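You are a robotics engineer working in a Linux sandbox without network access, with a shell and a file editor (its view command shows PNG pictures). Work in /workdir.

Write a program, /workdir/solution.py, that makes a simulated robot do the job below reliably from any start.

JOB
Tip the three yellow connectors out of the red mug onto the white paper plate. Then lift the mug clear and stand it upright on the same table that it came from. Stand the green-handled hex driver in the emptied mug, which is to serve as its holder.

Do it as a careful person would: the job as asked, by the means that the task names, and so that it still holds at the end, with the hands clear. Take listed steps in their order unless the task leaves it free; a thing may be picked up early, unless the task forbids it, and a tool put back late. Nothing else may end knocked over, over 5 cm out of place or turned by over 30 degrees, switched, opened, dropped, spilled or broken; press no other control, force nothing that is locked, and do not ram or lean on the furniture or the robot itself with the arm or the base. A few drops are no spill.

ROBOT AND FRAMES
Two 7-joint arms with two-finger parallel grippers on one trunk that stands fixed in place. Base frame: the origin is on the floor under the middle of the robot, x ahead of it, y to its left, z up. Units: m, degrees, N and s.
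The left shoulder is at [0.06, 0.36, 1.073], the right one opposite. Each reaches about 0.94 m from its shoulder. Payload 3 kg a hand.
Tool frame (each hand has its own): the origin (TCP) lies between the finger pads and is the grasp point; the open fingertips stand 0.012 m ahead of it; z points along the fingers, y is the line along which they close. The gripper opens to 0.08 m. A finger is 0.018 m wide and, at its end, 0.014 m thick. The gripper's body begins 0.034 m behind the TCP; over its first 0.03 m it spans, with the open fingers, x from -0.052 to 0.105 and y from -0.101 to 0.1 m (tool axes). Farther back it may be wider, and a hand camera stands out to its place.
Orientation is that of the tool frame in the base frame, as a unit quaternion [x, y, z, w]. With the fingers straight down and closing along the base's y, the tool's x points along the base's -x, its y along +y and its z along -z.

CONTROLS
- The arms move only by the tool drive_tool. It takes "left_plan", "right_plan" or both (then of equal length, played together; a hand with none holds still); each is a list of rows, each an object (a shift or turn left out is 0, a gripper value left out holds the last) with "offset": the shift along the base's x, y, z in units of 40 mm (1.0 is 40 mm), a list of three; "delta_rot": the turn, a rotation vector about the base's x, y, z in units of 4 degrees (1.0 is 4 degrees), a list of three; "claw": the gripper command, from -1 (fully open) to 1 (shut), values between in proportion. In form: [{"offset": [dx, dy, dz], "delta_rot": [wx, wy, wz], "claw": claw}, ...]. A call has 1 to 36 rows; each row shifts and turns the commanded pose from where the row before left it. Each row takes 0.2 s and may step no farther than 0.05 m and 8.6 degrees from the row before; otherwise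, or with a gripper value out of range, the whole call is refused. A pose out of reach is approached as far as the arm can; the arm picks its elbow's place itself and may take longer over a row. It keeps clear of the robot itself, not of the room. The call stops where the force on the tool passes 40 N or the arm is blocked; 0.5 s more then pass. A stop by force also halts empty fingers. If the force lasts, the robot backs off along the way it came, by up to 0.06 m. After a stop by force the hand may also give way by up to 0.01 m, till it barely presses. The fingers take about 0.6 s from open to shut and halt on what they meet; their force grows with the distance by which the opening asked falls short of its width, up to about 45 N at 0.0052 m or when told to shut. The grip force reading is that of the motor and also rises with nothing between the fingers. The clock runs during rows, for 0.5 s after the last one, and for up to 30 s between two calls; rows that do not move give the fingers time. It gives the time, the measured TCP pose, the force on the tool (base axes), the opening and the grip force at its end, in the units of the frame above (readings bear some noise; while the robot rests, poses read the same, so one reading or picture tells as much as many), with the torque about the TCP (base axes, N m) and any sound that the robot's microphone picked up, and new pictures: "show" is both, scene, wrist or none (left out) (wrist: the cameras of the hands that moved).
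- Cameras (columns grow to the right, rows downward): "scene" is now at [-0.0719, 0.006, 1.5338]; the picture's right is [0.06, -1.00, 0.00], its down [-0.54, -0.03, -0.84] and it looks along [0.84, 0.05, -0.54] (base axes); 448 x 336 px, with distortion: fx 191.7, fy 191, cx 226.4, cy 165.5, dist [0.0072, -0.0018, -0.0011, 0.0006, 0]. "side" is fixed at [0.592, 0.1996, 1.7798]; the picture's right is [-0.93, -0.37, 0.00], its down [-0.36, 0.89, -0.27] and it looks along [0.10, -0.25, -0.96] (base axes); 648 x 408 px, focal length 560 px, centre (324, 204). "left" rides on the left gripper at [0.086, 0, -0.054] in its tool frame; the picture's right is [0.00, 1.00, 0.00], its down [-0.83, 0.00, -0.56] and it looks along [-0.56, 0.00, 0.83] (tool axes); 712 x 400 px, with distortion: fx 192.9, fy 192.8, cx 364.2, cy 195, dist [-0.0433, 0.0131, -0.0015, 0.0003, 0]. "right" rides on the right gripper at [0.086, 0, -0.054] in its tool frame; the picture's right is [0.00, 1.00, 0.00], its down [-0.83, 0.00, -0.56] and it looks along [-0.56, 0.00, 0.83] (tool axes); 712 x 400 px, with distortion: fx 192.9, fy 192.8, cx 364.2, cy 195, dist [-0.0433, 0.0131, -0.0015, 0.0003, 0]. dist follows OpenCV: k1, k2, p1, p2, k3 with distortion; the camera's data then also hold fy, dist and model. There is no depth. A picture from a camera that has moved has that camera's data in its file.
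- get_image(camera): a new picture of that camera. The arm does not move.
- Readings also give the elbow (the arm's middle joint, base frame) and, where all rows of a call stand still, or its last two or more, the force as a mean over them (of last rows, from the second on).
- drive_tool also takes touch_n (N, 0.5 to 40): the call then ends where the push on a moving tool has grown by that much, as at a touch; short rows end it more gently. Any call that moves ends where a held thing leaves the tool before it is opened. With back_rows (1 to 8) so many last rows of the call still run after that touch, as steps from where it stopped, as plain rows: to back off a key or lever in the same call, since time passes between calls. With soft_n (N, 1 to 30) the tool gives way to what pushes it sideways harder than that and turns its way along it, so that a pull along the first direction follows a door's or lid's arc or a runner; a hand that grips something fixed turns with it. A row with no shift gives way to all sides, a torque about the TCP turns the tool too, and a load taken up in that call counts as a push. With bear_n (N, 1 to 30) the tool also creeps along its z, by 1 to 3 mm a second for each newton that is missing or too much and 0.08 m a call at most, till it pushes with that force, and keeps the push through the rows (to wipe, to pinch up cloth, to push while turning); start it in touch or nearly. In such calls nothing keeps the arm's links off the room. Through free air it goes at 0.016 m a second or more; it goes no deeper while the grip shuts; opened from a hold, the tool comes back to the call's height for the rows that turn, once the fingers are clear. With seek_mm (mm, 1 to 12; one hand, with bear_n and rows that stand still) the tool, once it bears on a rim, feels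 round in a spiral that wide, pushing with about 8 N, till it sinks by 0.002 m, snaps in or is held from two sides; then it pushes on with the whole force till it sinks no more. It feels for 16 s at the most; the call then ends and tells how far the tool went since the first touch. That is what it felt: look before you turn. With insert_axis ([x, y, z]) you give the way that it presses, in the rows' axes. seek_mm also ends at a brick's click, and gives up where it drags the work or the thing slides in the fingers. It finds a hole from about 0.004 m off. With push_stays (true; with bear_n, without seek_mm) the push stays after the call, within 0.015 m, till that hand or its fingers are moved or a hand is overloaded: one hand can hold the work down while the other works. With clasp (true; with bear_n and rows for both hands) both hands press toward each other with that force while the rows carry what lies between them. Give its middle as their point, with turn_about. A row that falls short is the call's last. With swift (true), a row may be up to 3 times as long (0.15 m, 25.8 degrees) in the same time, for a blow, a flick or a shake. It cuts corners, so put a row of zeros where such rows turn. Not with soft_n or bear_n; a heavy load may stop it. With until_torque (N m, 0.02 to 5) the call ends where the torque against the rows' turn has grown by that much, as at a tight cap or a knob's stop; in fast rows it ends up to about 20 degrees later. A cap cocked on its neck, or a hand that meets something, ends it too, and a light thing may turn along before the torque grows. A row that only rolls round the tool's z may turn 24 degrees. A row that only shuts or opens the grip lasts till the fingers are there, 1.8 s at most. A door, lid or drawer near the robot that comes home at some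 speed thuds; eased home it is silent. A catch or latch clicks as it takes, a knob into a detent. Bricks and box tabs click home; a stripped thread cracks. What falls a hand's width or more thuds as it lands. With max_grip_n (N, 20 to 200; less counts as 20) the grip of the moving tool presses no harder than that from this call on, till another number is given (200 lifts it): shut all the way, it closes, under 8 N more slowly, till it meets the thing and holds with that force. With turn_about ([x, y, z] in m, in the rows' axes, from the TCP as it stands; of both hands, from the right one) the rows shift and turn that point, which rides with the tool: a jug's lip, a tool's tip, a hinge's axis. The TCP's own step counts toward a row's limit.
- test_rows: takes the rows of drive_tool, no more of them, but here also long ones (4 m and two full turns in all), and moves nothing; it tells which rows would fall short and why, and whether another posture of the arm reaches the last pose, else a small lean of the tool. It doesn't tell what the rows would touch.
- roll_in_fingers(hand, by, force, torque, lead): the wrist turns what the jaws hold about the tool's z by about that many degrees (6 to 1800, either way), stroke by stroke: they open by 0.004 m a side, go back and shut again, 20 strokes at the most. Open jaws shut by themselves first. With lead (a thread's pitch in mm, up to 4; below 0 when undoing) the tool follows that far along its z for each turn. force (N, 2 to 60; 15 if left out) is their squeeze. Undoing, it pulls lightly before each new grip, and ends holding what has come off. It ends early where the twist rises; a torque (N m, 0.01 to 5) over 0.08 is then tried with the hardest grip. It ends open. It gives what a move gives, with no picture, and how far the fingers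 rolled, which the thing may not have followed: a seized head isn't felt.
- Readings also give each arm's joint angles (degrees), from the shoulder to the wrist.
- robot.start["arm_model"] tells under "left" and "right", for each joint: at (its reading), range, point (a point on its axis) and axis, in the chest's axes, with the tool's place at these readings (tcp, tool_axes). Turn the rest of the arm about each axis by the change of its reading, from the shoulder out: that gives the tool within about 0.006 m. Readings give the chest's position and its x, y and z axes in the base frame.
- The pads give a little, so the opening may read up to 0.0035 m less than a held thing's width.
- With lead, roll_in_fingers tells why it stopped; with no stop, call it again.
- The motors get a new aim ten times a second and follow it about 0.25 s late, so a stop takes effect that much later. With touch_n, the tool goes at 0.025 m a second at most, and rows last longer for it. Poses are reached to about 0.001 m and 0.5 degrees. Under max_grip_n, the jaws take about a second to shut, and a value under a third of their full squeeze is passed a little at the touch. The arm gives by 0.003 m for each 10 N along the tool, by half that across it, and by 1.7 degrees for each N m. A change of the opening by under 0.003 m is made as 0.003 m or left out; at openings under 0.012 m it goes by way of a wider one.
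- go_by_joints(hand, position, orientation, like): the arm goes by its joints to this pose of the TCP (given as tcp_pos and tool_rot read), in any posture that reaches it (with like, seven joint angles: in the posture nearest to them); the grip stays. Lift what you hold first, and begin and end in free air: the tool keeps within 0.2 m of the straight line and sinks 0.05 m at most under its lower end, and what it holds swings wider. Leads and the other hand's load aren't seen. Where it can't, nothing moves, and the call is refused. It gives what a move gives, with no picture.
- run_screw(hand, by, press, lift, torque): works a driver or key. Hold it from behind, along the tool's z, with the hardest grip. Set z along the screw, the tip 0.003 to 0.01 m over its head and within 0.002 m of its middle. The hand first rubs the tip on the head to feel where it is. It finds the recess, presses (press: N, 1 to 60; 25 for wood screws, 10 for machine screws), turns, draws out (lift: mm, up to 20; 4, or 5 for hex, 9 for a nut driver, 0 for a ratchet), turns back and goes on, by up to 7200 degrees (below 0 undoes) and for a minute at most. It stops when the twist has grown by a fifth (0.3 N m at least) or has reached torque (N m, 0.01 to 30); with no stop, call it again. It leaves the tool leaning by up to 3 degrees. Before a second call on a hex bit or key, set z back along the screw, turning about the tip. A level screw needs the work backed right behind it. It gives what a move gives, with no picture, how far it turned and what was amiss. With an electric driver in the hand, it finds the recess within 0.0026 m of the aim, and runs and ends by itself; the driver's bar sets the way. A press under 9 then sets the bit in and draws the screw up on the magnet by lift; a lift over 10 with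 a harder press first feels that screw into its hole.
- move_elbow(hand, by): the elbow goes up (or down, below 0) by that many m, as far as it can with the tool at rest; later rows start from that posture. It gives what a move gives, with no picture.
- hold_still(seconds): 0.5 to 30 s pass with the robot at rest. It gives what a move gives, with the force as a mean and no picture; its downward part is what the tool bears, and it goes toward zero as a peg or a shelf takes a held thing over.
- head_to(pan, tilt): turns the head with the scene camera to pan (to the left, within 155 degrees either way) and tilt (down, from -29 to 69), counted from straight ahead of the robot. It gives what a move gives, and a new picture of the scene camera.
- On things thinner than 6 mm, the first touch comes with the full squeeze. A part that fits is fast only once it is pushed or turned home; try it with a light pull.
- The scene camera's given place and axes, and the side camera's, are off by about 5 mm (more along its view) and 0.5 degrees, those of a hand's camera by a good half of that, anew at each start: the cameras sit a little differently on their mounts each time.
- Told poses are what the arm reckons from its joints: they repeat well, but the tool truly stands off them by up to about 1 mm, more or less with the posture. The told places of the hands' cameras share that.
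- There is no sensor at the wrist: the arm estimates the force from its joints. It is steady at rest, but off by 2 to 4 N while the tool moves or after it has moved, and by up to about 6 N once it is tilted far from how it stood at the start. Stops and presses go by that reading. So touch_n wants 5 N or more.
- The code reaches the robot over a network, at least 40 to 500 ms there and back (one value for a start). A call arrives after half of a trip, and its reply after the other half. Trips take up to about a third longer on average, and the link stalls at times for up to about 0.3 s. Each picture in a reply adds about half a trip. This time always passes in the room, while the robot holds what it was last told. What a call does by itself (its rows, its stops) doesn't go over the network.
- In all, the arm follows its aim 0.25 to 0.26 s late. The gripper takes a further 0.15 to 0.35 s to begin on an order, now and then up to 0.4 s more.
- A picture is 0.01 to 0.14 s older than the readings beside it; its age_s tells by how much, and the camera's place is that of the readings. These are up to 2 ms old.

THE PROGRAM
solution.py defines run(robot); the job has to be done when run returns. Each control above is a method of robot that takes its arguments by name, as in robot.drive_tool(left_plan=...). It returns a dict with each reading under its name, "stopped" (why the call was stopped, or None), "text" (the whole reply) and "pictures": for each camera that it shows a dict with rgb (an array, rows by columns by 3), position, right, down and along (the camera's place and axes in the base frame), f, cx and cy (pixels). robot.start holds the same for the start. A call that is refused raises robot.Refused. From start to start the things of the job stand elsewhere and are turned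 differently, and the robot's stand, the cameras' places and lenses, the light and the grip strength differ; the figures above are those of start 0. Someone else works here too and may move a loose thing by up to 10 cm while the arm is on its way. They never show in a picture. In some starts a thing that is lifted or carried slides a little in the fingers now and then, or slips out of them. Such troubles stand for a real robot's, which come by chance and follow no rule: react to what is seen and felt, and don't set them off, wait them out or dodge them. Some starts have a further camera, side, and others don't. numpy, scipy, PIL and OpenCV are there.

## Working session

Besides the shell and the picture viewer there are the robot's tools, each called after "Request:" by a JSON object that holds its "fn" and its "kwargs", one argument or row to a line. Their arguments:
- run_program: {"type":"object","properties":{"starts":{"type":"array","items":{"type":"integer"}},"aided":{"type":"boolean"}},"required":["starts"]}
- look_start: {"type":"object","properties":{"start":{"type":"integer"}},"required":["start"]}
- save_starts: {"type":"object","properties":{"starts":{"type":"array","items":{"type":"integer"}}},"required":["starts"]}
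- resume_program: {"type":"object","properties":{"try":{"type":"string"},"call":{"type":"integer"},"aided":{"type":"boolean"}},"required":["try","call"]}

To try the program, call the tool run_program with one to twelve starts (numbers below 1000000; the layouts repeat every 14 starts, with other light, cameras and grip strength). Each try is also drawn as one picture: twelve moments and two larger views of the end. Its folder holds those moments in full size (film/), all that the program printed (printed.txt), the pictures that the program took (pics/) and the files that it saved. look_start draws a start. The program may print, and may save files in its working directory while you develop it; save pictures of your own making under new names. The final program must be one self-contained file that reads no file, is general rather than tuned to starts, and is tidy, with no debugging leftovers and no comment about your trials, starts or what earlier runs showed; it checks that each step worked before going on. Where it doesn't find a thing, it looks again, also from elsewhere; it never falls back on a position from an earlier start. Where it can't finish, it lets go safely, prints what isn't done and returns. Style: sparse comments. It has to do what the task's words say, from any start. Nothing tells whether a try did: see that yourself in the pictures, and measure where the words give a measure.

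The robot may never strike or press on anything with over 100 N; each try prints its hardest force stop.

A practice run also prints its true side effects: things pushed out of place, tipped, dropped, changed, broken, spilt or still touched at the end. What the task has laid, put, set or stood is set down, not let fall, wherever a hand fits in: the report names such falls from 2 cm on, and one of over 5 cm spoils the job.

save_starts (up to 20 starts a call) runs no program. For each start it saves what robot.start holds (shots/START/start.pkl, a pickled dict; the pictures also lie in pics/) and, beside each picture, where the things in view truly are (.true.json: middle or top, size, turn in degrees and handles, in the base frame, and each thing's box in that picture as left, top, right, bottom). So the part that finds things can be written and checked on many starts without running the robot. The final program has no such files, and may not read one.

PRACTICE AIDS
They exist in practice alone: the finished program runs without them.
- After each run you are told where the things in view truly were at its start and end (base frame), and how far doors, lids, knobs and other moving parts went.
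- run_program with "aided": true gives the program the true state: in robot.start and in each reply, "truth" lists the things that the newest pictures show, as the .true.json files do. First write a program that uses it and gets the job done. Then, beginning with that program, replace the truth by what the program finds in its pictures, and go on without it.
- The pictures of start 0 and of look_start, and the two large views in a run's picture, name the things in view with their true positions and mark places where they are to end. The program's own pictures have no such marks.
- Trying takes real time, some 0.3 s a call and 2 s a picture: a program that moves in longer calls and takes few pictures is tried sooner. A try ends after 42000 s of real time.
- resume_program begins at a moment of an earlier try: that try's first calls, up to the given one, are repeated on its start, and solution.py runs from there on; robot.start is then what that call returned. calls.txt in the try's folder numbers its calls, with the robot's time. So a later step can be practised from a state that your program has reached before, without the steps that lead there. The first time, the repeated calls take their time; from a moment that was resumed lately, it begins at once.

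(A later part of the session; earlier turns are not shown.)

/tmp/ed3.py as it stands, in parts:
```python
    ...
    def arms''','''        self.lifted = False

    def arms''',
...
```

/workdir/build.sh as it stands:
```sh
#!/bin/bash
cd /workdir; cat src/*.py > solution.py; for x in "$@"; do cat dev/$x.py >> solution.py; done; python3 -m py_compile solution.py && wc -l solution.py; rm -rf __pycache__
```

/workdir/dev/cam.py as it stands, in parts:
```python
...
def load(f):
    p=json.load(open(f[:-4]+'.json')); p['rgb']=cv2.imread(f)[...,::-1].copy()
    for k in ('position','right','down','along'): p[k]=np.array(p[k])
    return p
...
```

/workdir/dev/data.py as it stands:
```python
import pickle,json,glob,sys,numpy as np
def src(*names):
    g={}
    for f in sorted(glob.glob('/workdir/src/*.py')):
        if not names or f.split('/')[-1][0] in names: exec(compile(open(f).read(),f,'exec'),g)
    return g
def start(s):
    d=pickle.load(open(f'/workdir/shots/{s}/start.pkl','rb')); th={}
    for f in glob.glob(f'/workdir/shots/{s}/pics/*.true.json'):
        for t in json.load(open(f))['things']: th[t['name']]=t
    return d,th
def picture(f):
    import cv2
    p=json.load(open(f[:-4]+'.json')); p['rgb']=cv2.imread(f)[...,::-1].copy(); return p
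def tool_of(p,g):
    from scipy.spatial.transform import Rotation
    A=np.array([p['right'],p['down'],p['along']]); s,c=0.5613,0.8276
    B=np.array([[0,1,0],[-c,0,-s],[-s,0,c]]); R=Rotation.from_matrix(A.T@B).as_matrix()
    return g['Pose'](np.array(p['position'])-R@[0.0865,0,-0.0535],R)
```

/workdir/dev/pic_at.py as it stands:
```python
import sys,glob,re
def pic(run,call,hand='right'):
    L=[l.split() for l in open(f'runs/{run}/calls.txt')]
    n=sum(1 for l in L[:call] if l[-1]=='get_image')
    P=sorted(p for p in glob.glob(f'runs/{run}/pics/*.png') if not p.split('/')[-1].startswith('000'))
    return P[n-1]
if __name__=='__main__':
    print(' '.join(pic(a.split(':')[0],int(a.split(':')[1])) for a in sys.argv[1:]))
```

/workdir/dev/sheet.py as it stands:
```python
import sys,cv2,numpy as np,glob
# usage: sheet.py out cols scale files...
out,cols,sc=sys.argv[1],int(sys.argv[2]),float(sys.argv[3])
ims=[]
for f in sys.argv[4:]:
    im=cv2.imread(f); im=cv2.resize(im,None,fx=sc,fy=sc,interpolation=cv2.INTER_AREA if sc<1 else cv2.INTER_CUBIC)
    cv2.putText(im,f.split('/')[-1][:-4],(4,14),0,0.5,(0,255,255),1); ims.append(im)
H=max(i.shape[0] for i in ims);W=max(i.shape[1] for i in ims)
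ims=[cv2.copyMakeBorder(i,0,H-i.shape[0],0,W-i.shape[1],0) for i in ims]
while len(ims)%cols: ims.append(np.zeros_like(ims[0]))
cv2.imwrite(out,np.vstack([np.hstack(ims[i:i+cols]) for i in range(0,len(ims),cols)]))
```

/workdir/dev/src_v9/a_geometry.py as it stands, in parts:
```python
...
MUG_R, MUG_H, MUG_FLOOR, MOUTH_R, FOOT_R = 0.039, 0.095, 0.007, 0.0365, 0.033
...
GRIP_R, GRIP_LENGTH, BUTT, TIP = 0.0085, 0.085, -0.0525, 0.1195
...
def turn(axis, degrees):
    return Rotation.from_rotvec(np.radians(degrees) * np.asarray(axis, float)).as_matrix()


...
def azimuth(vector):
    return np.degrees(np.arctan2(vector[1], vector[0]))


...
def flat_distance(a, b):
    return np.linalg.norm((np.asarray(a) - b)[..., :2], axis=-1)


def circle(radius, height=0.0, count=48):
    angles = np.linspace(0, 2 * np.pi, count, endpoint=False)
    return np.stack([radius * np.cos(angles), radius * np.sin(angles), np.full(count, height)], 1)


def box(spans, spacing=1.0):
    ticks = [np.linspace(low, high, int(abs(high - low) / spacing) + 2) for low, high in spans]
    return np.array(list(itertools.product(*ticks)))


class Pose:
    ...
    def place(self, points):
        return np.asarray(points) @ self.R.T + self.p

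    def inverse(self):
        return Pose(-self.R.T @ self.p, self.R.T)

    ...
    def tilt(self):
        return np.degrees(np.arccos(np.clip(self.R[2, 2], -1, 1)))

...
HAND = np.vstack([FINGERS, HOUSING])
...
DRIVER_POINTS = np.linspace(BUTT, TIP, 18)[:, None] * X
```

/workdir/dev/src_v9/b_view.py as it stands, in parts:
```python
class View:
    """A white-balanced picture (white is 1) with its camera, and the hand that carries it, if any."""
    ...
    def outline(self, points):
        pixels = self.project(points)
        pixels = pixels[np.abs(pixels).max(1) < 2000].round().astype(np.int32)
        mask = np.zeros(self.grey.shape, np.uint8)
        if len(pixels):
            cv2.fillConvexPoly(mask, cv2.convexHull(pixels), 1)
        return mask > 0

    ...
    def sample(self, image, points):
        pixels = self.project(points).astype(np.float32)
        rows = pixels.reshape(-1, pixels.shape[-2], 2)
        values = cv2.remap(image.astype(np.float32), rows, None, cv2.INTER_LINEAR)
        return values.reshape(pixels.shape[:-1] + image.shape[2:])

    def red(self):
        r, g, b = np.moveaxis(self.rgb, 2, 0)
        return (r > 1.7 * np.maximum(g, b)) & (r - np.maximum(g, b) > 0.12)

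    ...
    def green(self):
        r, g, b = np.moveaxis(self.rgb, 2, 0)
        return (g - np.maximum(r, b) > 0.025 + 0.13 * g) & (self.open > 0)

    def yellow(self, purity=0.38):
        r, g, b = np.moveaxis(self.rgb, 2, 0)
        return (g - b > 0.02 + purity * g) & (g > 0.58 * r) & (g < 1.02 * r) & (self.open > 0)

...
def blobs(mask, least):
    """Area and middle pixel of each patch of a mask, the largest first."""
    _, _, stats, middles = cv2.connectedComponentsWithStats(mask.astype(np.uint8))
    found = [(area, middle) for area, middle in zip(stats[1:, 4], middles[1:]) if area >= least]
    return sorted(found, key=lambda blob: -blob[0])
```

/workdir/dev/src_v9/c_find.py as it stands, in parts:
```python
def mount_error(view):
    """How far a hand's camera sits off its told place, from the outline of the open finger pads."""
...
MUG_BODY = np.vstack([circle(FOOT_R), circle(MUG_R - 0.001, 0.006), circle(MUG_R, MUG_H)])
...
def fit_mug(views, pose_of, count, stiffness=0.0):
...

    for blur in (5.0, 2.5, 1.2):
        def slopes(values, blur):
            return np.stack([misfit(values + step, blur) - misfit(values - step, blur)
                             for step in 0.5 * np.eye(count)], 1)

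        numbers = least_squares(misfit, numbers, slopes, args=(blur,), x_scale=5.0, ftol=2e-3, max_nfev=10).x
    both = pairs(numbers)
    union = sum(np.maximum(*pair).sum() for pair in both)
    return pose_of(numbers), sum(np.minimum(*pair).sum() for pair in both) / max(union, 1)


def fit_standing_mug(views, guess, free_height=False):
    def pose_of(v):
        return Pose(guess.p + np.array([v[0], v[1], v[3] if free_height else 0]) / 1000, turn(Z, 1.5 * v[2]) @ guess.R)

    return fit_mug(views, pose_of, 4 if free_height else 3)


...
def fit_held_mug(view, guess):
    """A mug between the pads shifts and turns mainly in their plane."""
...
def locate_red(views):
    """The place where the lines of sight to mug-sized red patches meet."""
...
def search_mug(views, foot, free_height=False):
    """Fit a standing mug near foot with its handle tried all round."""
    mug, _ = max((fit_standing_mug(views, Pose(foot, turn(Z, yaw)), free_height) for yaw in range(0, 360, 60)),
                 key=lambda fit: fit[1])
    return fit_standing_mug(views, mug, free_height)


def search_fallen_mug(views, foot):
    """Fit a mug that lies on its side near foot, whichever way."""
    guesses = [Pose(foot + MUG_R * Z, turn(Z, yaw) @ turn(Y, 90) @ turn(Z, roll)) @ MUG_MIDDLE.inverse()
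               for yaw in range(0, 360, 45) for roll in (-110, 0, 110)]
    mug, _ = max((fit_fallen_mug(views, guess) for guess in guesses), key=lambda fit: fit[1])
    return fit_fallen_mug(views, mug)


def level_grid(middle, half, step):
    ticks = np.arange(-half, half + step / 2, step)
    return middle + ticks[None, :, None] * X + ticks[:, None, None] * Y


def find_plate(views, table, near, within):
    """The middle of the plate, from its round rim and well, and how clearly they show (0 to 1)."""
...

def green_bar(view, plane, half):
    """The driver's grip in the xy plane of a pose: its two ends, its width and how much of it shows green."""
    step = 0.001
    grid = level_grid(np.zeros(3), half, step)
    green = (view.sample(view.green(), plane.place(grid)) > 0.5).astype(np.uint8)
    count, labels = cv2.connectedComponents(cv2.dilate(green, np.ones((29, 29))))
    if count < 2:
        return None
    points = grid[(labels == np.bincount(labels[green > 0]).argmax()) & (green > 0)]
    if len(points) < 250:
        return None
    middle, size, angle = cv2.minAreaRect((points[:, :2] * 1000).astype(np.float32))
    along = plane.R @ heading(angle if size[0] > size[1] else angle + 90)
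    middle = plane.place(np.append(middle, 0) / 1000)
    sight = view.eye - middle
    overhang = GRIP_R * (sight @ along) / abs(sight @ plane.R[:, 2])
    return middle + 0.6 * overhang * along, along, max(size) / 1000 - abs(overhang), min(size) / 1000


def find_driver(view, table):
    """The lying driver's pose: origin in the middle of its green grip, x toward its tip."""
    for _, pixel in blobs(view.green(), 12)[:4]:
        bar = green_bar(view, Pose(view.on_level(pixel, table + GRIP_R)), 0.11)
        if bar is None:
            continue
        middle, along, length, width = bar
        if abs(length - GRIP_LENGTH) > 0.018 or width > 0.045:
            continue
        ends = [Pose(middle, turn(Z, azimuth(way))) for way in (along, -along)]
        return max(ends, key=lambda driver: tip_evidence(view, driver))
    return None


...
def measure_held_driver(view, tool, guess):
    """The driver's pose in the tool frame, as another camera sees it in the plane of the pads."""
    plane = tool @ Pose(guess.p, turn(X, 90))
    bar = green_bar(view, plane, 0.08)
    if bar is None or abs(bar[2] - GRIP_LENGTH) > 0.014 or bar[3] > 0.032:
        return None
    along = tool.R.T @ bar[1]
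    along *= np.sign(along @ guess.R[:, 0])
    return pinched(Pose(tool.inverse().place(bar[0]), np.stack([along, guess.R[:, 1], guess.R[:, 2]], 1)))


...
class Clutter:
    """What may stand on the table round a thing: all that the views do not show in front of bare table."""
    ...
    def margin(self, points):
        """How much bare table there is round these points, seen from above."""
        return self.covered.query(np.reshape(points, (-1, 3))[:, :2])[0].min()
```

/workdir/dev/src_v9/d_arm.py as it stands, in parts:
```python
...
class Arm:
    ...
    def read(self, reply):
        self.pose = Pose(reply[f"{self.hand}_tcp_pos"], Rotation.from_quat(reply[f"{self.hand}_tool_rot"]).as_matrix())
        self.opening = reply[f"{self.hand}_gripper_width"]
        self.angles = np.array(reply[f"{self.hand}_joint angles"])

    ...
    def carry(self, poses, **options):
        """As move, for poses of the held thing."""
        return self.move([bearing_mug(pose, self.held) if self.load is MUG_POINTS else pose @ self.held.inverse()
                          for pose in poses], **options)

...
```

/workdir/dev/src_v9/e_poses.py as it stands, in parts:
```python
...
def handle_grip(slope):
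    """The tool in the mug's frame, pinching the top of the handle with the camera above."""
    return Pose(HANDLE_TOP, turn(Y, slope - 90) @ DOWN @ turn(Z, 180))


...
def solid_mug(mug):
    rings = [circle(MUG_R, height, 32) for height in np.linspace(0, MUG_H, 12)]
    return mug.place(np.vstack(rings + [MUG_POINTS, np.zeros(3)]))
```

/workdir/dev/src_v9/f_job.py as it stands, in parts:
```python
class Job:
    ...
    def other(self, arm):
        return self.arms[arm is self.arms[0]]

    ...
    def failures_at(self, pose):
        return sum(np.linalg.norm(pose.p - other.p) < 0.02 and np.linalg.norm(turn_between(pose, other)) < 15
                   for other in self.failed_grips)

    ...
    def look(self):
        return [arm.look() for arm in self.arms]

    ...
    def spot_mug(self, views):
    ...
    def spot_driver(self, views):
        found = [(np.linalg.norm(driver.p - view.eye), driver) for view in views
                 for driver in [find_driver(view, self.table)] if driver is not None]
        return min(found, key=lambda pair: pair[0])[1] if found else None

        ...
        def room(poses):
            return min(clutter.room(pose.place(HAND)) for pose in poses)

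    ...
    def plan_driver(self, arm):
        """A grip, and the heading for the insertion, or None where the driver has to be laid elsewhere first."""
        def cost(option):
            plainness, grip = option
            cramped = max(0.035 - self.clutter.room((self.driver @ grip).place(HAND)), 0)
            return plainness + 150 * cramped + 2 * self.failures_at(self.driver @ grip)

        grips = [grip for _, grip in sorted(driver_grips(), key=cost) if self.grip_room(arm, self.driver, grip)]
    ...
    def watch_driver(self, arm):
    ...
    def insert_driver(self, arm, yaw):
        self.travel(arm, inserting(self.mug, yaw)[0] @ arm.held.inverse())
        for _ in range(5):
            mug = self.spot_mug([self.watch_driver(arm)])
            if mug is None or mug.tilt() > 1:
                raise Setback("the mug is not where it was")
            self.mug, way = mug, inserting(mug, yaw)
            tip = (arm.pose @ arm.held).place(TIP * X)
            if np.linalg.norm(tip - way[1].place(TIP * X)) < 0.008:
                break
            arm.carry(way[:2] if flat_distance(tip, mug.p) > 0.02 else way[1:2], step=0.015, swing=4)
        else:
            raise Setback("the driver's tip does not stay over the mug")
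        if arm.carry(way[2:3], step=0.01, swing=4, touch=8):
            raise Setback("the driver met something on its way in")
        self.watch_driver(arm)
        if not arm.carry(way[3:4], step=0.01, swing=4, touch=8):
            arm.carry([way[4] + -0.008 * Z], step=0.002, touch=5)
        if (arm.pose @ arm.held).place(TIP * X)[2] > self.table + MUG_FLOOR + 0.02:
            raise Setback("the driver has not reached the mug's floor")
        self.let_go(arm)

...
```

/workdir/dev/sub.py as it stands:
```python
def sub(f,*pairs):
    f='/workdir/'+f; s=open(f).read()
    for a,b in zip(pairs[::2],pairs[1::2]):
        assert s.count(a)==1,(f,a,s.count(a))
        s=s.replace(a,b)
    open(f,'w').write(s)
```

```bash
cd /workdir && python3 - <<'E'
import sys; sys.path.insert(0,'dev')
from sub import sub
sub('src/c_find.py',
'''    union = sum(np.maximum(*pair).sum() for pair in both)
''',
'''    union = sum(np.maximum(drawn, red * (red > 0.6)).sum() for drawn, red in both)  # Its glow is only faintly red.
''',
'''def green_bar(view, plane, half):
    """The driver's grip in the xy plane of a pose: its two ends, its width and how much of it shows green."""
''',
'''def green_bar(view, plane, half, gap):
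    """Middle, direction, length and width of the driver's grip in the xy plane of a pose, bridging gaps (mm) in it."""
''',
'cv2.dilate(green, np.ones((29, 29)))','cv2.dilate(green, np.ones((gap, gap)))',
'table + GRIP_R)), 0.11)','table + GRIP_R)), 0.11, gap=29)',
'bar = green_bar(view, plane, 0.08)','bar = green_bar(view, plane, 0.08, gap=55)')
sub('src/f_job.py',
'''            mug = self.spot_mug([self.watch_driver(arm)])
            if mug is None or mug.tilt() > 1:
''',
'''            mug, overlap = fit_standing_mug([self.watch_driver(arm)], self.mug)
            if overlap < 0.6 or flat_distance(mug.p, self.mug.p) > 0.03:
''',
'''        self.watch_driver(arm)
        if not arm.carry(way[3:4]''',
'''        arm.held = measure_held_driver(self.other(arm).look(), arm.pose, arm.held) or arm.held
        if not arm.carry(way[3:4]''')
E
cat > dev/t_ins.py <<'E'
import sys,os; sys.path.insert(0,'dev')
from data import *
from multiprocessing import Pool
g=src(); globals().update(g)
def V(f):
    p=picture(f); return View(p,tool_of(p,g))
def one(f):
    cv2.setNumThreads(0); v=V(f)
    yaw=azimuth(v.axes[2]); tgt=v.eye+0.34*turn(Z,yaw)@turn(Y,25)@X
    m,ov=fit_standing_mug([v],Pose([tgt[0],tgt[1],0.74]))
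    plane=Pose(m.p+[0,-0.02,0.21],turn(Y,90))
    out=[ov]
    for gap in (29,55):
        b=green_bar(v,plane,0.12,gap); out+=[0,0] if b is None else [b[2],b[3]]
    return out
def two(run):
    cv2.setNumThreads(0); P=sorted(glob.glob(run+'/pics/*.png')); W=[V(f) for f in P[-2:]]; v=W[1]
    yaw=azimuth(v.axes[2]); tgt=v.eye+0.34*turn(Z,yaw)@turn(Y,25)@X
    m,ov=fit_standing_mug(W,Pose([tgt[0],tgt[1],0.74]))
    space = np.vstack([level_grid(m.p + (MUG_H + height) * Z, 0.08, 0.002) for height in (0.025, 0.032, 0.039)])
    n=np.all([w.sample(w.green(), space) > 0.5 for w in W], axis=0).sum()
    S=[V(f) for f in (run+'/pics/001_left.png',run+'/pics/002_right.png')]
    return ov,n,search_mug(S,np.append(locate_red(S)[:2],0.74),True)[1]
F=[];runs=set()
for j in sorted(glob.glob('runs/0[3-5]*/pics/*_right.json')):
    if int(j[5:8]) not in (39,40,41,45,47,52,54,55,56): continue
    p=json.load(open(j)); t=tool_of(p,g)
    if abs(t.R[2,2]+0.755)<0.01 and abs(p['position'][2]-1.054)<0.008:
        if j[:-5]+'.png'!=sorted(glob.glob(j[:j.index('/pics')]+'/pics/*.png'))[-1]: F.append(j[:-5]+'.png')
        else: runs.add(j[:j.index('/pics')])
runs=sorted(runs); print(len(F),len(runs))
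with Pool(2) as P: A=np.array(P.map(one,F)); B=np.array(P.map(two,runs))
q=[0,1,5,50,95,99,100]
for i,n in enumerate('overlap len29 wid29 len55 wid55'.split()): print(n,np.percentile(A[:,i],q).round(3))
for i,n in enumerate('final-overlap green survey'.split()): print(n,np.percentile(B[:,i],q).round(3),runs[B[:,i].argmin()])
for i in np.argsort(-np.abs(A[:,3]-0.085))[:6]: print(F[i],A[i].round(3))
E
time python3 dev/t_ins.py
```

```text
314 99
overlap [0.895 0.897 0.904 0.92  0.932 0.934 0.935]
len29 [0.082 0.083 0.084 0.086 0.088 0.089 0.09 ]
wid29 [0.016 0.016 0.017 0.019 0.022 0.023 0.024]
len55 [0.082 0.083 0.084 0.086 0.088 0.089 0.09 ]
wid55 [0.016 0.016 0.017 0.019 0.022 0.023 0.024]
final-overlap [0.753 0.775 0.792 0.859 0.895 0.907 0.929] runs/052_start215
green [  0.   168.56 183.9  226.   286.5  320.   320.  ] runs/056_start244
survey [0.748 0.749 0.788 0.86  0.896 0.899 0.903] runs/054_start228
runs/052_start222/pics/102_right.png [0.931 0.09  0.022 0.09  0.022]
runs/055_start230/pics/162_right.png [0.931 0.089 0.021 0.089 0.021]
runs/054_start230/pics/130_right.png [0.933 0.089 0.021 0.089 0.021]
runs/041_start184/pics/101_right.png [0.924 0.089 0.019 0.089 0.019]
runs/039_start158/pics/097_right.png [0.926 0.089 0.023 0.089 0.023]
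runs/045_start191/pics/118_right.png [0.93  0.088 0.022 0.088 0.022]
real	1m20.608s
user	2m29.383s
sys	0m2.341s
```

```bash
cd /workdir && cat > /tmp/m.py <<'E'
import sys; sys.path.insert(0,'dev')
from data import *; from pic_at import pic
g=src(); globals().update(g)
for c in (84,86,88):
    p=picture(pic('056_start237',c)); v=View(p,tool_of(p,g))
    for gap in (29,55):
        b=green_bar(v,Pose([0.66,0,0.92],turn(X,17)@turn(Y,90)),0.08,gap); print(c,gap,b and np.round(b[2:],3))
for run in ('052_start215','054_start228'):
    P=sorted(glob.glob('runs/'+run+'/pics/*.png')); W=[View(p,tool_of(p,g)) for p in map(picture,P[-2:])]
    foot=np.append(locate_red(W)[:2],0.74); print(run,search_mug(W,foot)[1],search_fallen_mug(W,foot)[1])
E
python3 /tmp/m.py; python3 dev/sheet.py view/a.png 2 1 $(python3 dev/pic_at.py 056_start239:43 056_start239:45 056_start239:166 056_start239:170 056_start239:173 056_start239:183 056_start239:196 056_start239:206)
```

```text
84 29 [0.029 0.015]
84 55 [0.085 0.018]
86 29 [0.025 0.015]
86 55 [0.085 0.017]
88 29 [0.021 0.019]
88 55 [0.085 0.019]
052_start215 0.7493818 0.5759863
054_start228 0.84790605 0.600684
```

View /workdir/view/a.png

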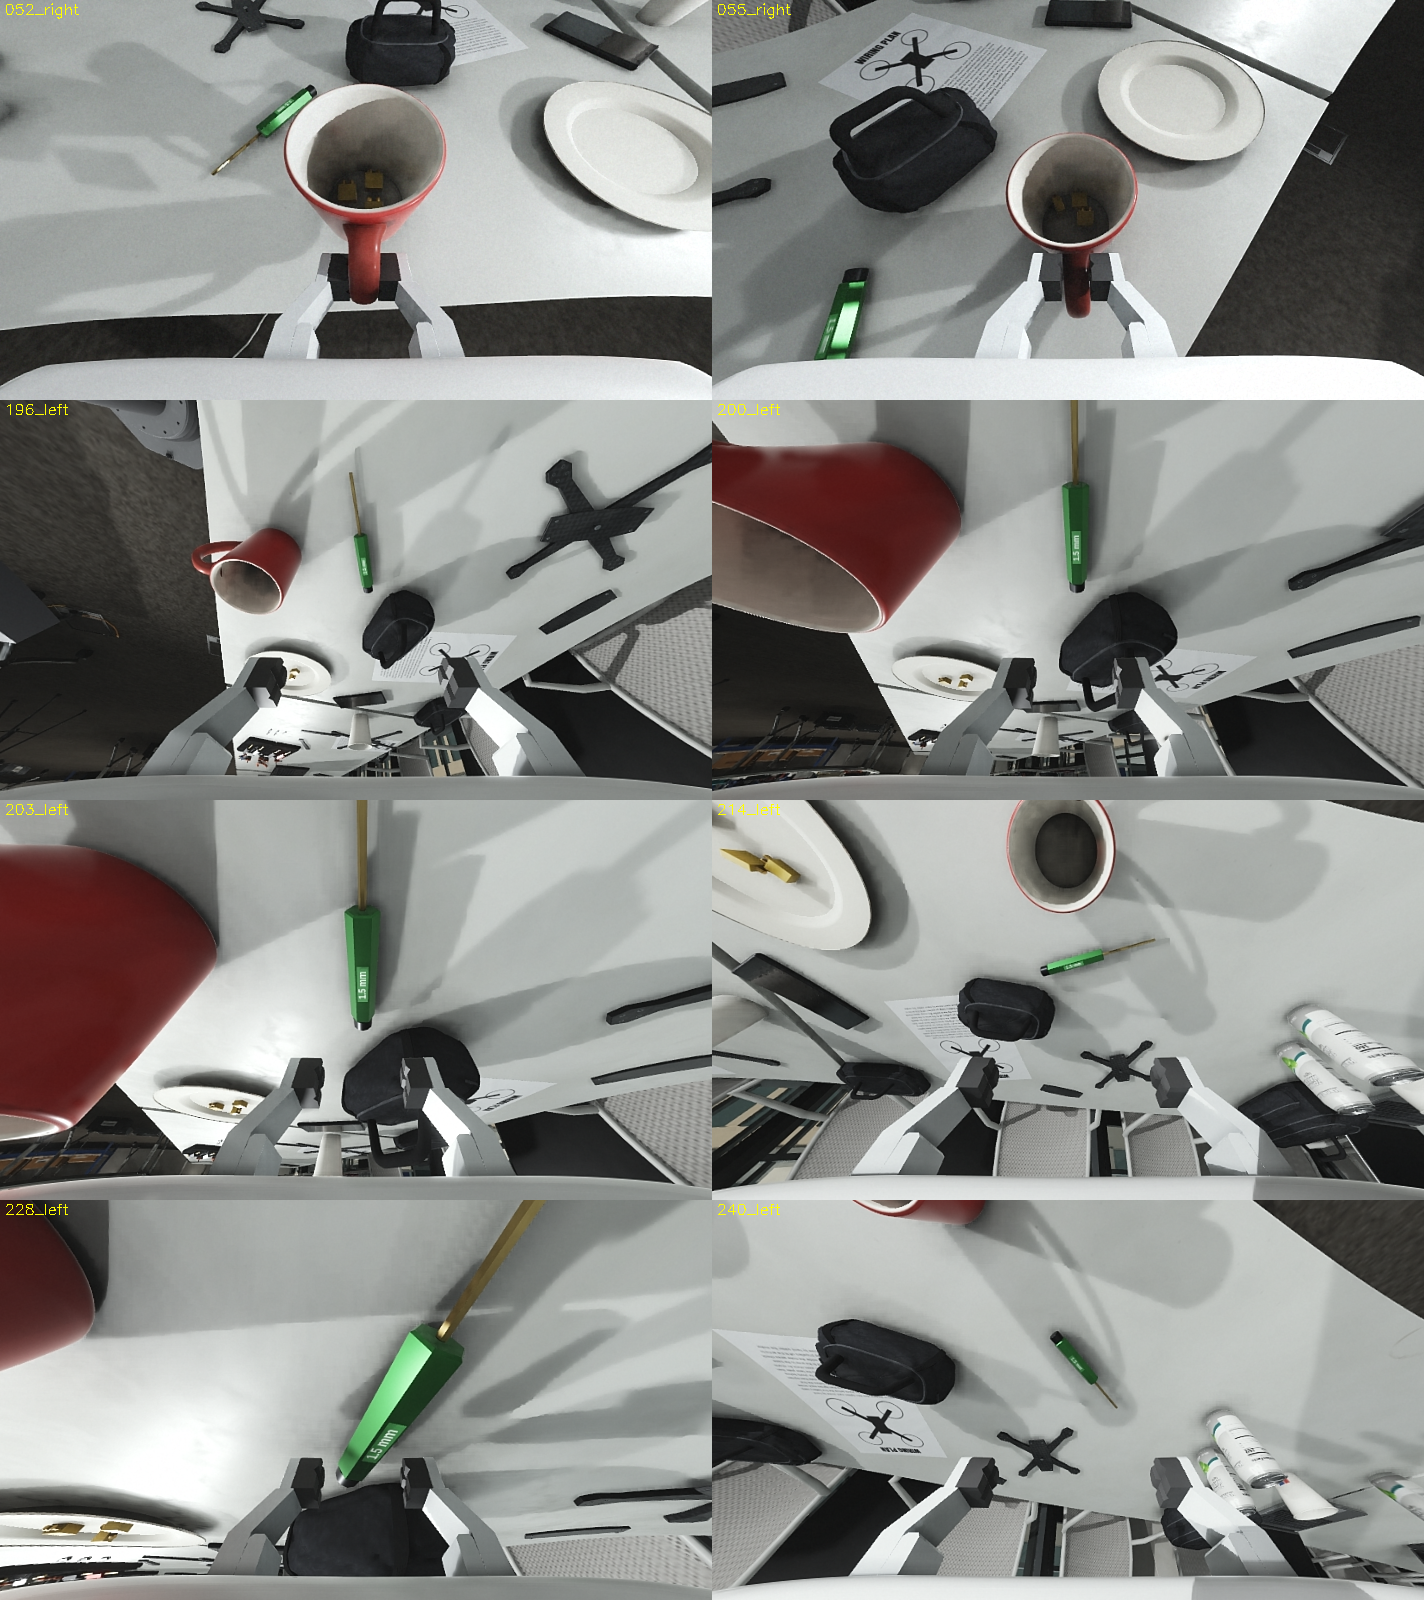

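```bash
cd /workdir && cat > /tmp/m.py <<'E'
import sys; sys.path.insert(0,'dev')
from data import *; from pic_at import pic
g=src(); globals().update(g)
W=[View(p,tool_of(p,g)) for p in (picture(pic('056_start239',c)) for c in (160,161,164,166))]
m,ov=fit_standing_mug(W,Pose([0.653,-0.031,0.74])); print(m.p,ov)
W=[View(p,tool_of(p,g)) for p in (picture(pic('056_start239',c)) for c in (179,180,183,185))]
m2,ov=fit_standing_mug(W,Pose([0.653,-0.031,0.74])); print(m2.p,ov)
for c in (173,196):
    t=tool_of(picture(pic('056_start239',c)),g); print(t.p.round(3),t.R.round(2).tolist())
    t=t+-(0.065 if c==173 else 0.012)*Z
    print('room',cKDTree(solid_mug(m)).query(t.place(HAND))[0].min())
    L=t.inverse().place(m.place(circle(MUG_R,MUG_H,36))); print(L[np.argsort(np.abs(L[:,1]))[:5]].round(3))
    pouch=np.array([0.887,-0.077,0.74])+box([(-0.049,0.049),(-0.075,0.075),(0,0.102)],0.005)
    print('pouch',cKDTree(pouch).query(t.place(HAND))[0].min())
E
python3 /tmp/m.py
```

```text
[ 0.65045139 -0.03445546  0.74      ] 0.68503344
[ 0.64902477 -0.03454457  0.74      ] 0.67658037
[ 0.786 -0.     0.819] [[-0.52, 0.85, 0.1], [0.84, 0.53, -0.15], [-0.18, 0.01, -0.98]]
room 0.003593144919849543
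[[ 0.028 -0.093 -0.088]
 [ 0.021 -0.094 -0.087]
 [ 0.034 -0.094 -0.089]
 [ 0.015 -0.096 -0.085]
 [ 0.041 -0.096 -0.09 ]]
pouch 0.012388559102044264
[ 0.794 -0.013  0.767] [[-0.77, 0.63, 0.14], [0.62, 0.78, -0.1], [-0.17, 0.0, -0.99]]
room 0.017961039940673492
[[ 0.084 -0.067 -0.096]
 [ 0.077 -0.067 -0.095]
 [ 0.091 -0.068 -0.097]
 [ 0.071 -0.069 -0.094]
 [ 0.097 -0.07  -0.098]]
pouch 0.0069625785729830955
```

```bash
cd /workdir && python3 - <<'E'
import sys; sys.path.insert(0,'dev')
from sub import sub
sub('src/f_job.py',
'''            cramped = max(0.035 - self.clutter.room((self.driver @ grip).place(HAND)), 0)
            return plainness + 150 * cramped + 2 * self.failures_at(self.driver @ grip)
''',
'''            room = self.clutter.room((self.driver @ grip).place(HAND))
            return plainness + np.interp(room, (0, 0.012, 0.035), (14, 3.5, 0)) + 2 * self.failures_at(self.driver @ grip)
''')
E
awk 'length>120{print FILENAME": "FNR": "length}' src/*.py
cat > /tmp/m.py <<'E'
import sys; sys.path.insert(0,'dev')
from data import *; from pic_at import pic
g=src(); globals().update(g)
class R: Refused=Exception
d,_=start(1); r=R(); r.start=d; j=Job(r); j.table=0.74
for a in j.arms: a.can_follow=lambda p:True
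def V(c):
    f=pic('056_start239',c); p=picture(f); p0=picture(f"runs/056_start239/pics/000_{'left' if 'left' in f else 'right'}.png")
    return View(p,tool_of(p,g),0.08,mount_error(View(p0,tool_of(p0,g))))
W=[V(c) for c in (160,161,164,166)]
j.mug,ov=fit_standing_mug(W[:2],Pose([0.653,-0.031,0.74])); print(j.mug.p,ov)
j.driver=j.spot_driver(W[2:]); j.clutter=Clutter(W,0.74,j.driver.place(DRIVER_POINTS),solid_mug(j.mug))
gr,yaw=j.plan_driver(j.arms[0]); t=j.driver@gr
pouch=np.array([0.887,-0.077,0.74])+box([(-0.049,0.049),(-0.075,0.075),(0,0.102)],0.005)
print(t.p.round(3),t.R.round(2).tolist(),yaw,'room',j.clutter.room(t.place(HAND)),'mug',cKDTree(solid_mug(j.mug)).query(t.place(HAND))[0].min(),'pouch',cKDTree(pouch).query(t.place(HAND))[0].min())
E
python3 /tmp/m.py
```

```text
src/f_job.py: 444: 122
[ 0.65570819 -0.03329523  0.74      ] 0.888248
[ 0.793 -0.013  0.754] [[-0.77, 0.62, 0.14], [0.61, 0.78, -0.11], [-0.17, 0.0, -0.98]] None room 0.014078478139508603 mug 0.014078478139508603 pouch 0.008001523776875422
```

```bash
cd /workdir && python3 - <<'E'
import sys; sys.path.insert(0,'dev')
from sub import sub
sub('src/f_job.py',
'''            room = self.clutter.room((self.driver @ grip).place(HAND))
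            return plainness + np.interp(room, (0, 0.012, 0.035), (14, 3.5, 0)) + 2 * self.failures_at(self.driver @ grip)
''',
'''            cramping = np.interp(self.clutter.room((self.driver @ grip).place(HAND)), (0, 0.012, 0.035), (14, 3.5, 0))
            return plainness + cramping + 2 * self.failures_at(self.driver @ grip)
''')
E
cat > dev/t_margin.py <<'E'
import sys,os; sys.path.insert(0,'dev')
from data import *; from pic_at import pic
from multiprocessing import Pool
g=src(); globals().update(g)
def one(run):
    cv2.setNumThreads(0); s=int(run.split('start')[1])
    p0=picture(f"runs/{run}/pics/000_right.png"); mt=mount_error(View(p0,tool_of(p0,g)))
    G=[int(l.split()[0]) for l in open(f'runs/{run}/calls.txt') if l.split()[-1]=='get_image']
    def view(c,op=0.014):
        p=picture(pic(run,c)); return View(p,tool_of(p,g),op,mt)
    plate=np.array(start(s%14)[1]['paper plate']['centre'])-[0,0,0.009]
    h=handle_grip(33).inverse(); out=[]
    k=[c for c in G if c>=18][:7]
    for i,c in enumerate(k):
        v=view(c); h,ov=fit_held_mug(v,h); m=v.tool@h
        mouth=v.outline(m.place(circle(MOUTH_R-0.003,MUG_H))); b=blobs(v.yellow(purity=0.16)&mouth,1)
        y=(b[0][0] if b else 0)/(0.004*mouth.sum()+4)
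        sc=0
        if i<2:
            v.open[v.outline(m.place(MUG_BODY*[1.08,1.08,1.02]))]=0; sc=find_plate([v],0.74,plate,0.15)[1]
        out.append((ov,y,sc,m.tilt()))
    return out
runs=[os.path.basename(d) for d in sorted(glob.glob('runs/0*')) if int(d[5:8]) in (39,40,41,45,47,52,54,56)]
runs=[r for r in runs if 'slid' not in open(f'runs/{r}/printed.txt').read() and any(all(open(f'runs/{r}/calls.txt').readlines()[c-1+o].split()[-1]=='get_image' for c in range(19,38,2)) for o in (0,-1))]
print(len(runs))
with Pool(2) as P: A=np.array(P.map(one,runs))
pickle.dump((runs,A),open('/tmp/margin.pkl','wb'))
q=[0,2,10,50,90,98,100]
for i in range(7): print(i,'tilt',np.median(A[:,i,3]).round(),'ov',np.percentile(A[:,i,0],q[:4]).round(2),'yellow',np.percentile(A[:,i,1],q).round(2),'plate',np.percentile(A[:,i,2],q[:4]).round(2),runs[A[:,i,0].argmin()],runs[A[:,i,1].argmax()])
E
time python3 dev/t_margin.py
```

```text
88
0 tilt 2.0 ov [0.82 0.83 0.85 0.86] yellow [0.   0.27 5.13 5.96 6.5  6.86 7.01] plate [0.56 0.58 0.61 0.69] 039_start156 045_start197
1 tilt 1.0 ov [0.8  0.82 0.84 0.87] yellow [0.   0.   2.35 5.56 6.08 6.36 8.9 ] plate [0.6  0.63 0.66 0.72] 052_start216 054_start234
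2 tilt 47.0 ov [0.68 0.72 0.75 0.8 ] yellow [ 0.    0.    0.28 11.77 16.7  26.01 43.1 ] plate [0. 0. 0. 0.] 052_start213 054_start224
3 tilt 95.0 ov [0.84 0.85 0.86 0.87] yellow [ 0.    1.76 11.46 19.47 22.04 26.01 26.92] plate [0. 0. 0. 0.] 040_start171 045_start197
4 tilt 102.0 ov [0.8  0.82 0.84 0.85] yellow [ 0.    2.69 10.86 17.25 30.1  34.82 43.88] plate [0. 0. 0. 0.] 040_start171 045_start190
5 tilt 111.0 ov [0.7  0.79 0.81 0.83] yellow [ 0.    0.    0.    0.    3.   13.9  18.83] plate [0. 0. 0. 0.] 054_start231 041_start138
6 tilt 120.0 ov [0.69 0.72 0.77 0.81] yellow [0.   0.   0.   0.   0.   0.   0.02] plate [0. 0. 0. 0.] 052_start213 039_start163
real	6m24.639s
user	12m30.597s
sys	0m2.099s
```

```bash
cd /workdir && ./build.sh && wc -l solution.py && awk 'length>120' solution.py | head && md5sum solution.py && python -m pyflakes solution.py 2>&1 | head; diff dev/solution_054.py solution.py
```

```text
1412 solution.py
1412 solution.py
871672ce869f068c3a5d9fa4d904dc54  solution.py
python3.13: No module named pyflakes
290c290
<     union = sum(np.maximum(*pair).sum() for pair in both)
---
>     union = sum(np.maximum(drawn, red * (red > 0.6)).sum() for drawn, red in both)  # Its glow is only faintly red.
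412,413c412,413
< def green_bar(view, plane, half):
<     """The driver's grip in the xy plane of a pose: its two ends, its width and how much of it shows green."""
---
> def green_bar(view, plane, half, gap):
>     """Middle, direction, length and width of the driver's grip in the xy plane of a pose, bridging gaps (mm) in it."""
417c417
<     count, labels = cv2.connectedComponents(cv2.dilate(green, np.ones((29, 29))))
---
>     count, labels = cv2.connectedComponents(cv2.dilate(green, np.ones((gap, gap))))
434c434
<         bar = green_bar(view, Pose(view.on_level(pixel, table + GRIP_R)), 0.11)
---
>         bar = green_bar(view, Pose(view.on_level(pixel, table + GRIP_R)), 0.11, gap=29)
465c465
<     bar = green_bar(view, plane, 0.08)
---
>     bar = green_bar(view, plane, 0.08, gap=55)
1226,1227c1226,1227
<             cramped = max(0.035 - self.clutter.room((self.driver @ grip).place(HAND)), 0)
<             return plainness + 150 * cramped + 2 * self.failures_at(self.driver @ grip)
---
>             cramping = np.interp(self.clutter.room((self.driver @ grip).place(HAND)), (0, 0.012, 0.035), (14, 3.5, 0))
>             return plainness + cramping + 2 * self.failures_at(self.driver @ grip)
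1302,1303c1302,1303
<             mug = self.spot_mug([self.watch_driver(arm)])
<             if mug is None or mug.tilt() > 1:
---
>             mug, overlap = fit_standing_mug([self.watch_driver(arm)], self.mug)
>             if overlap < 0.6 or flat_distance(mug.p, self.mug.p) > 0.03:
1314c1314
<         self.watch_driver(arm)
---
>         arm.held = measure_held_driver(self.other(arm).look(), arm.pose, arm.held) or arm.held
```

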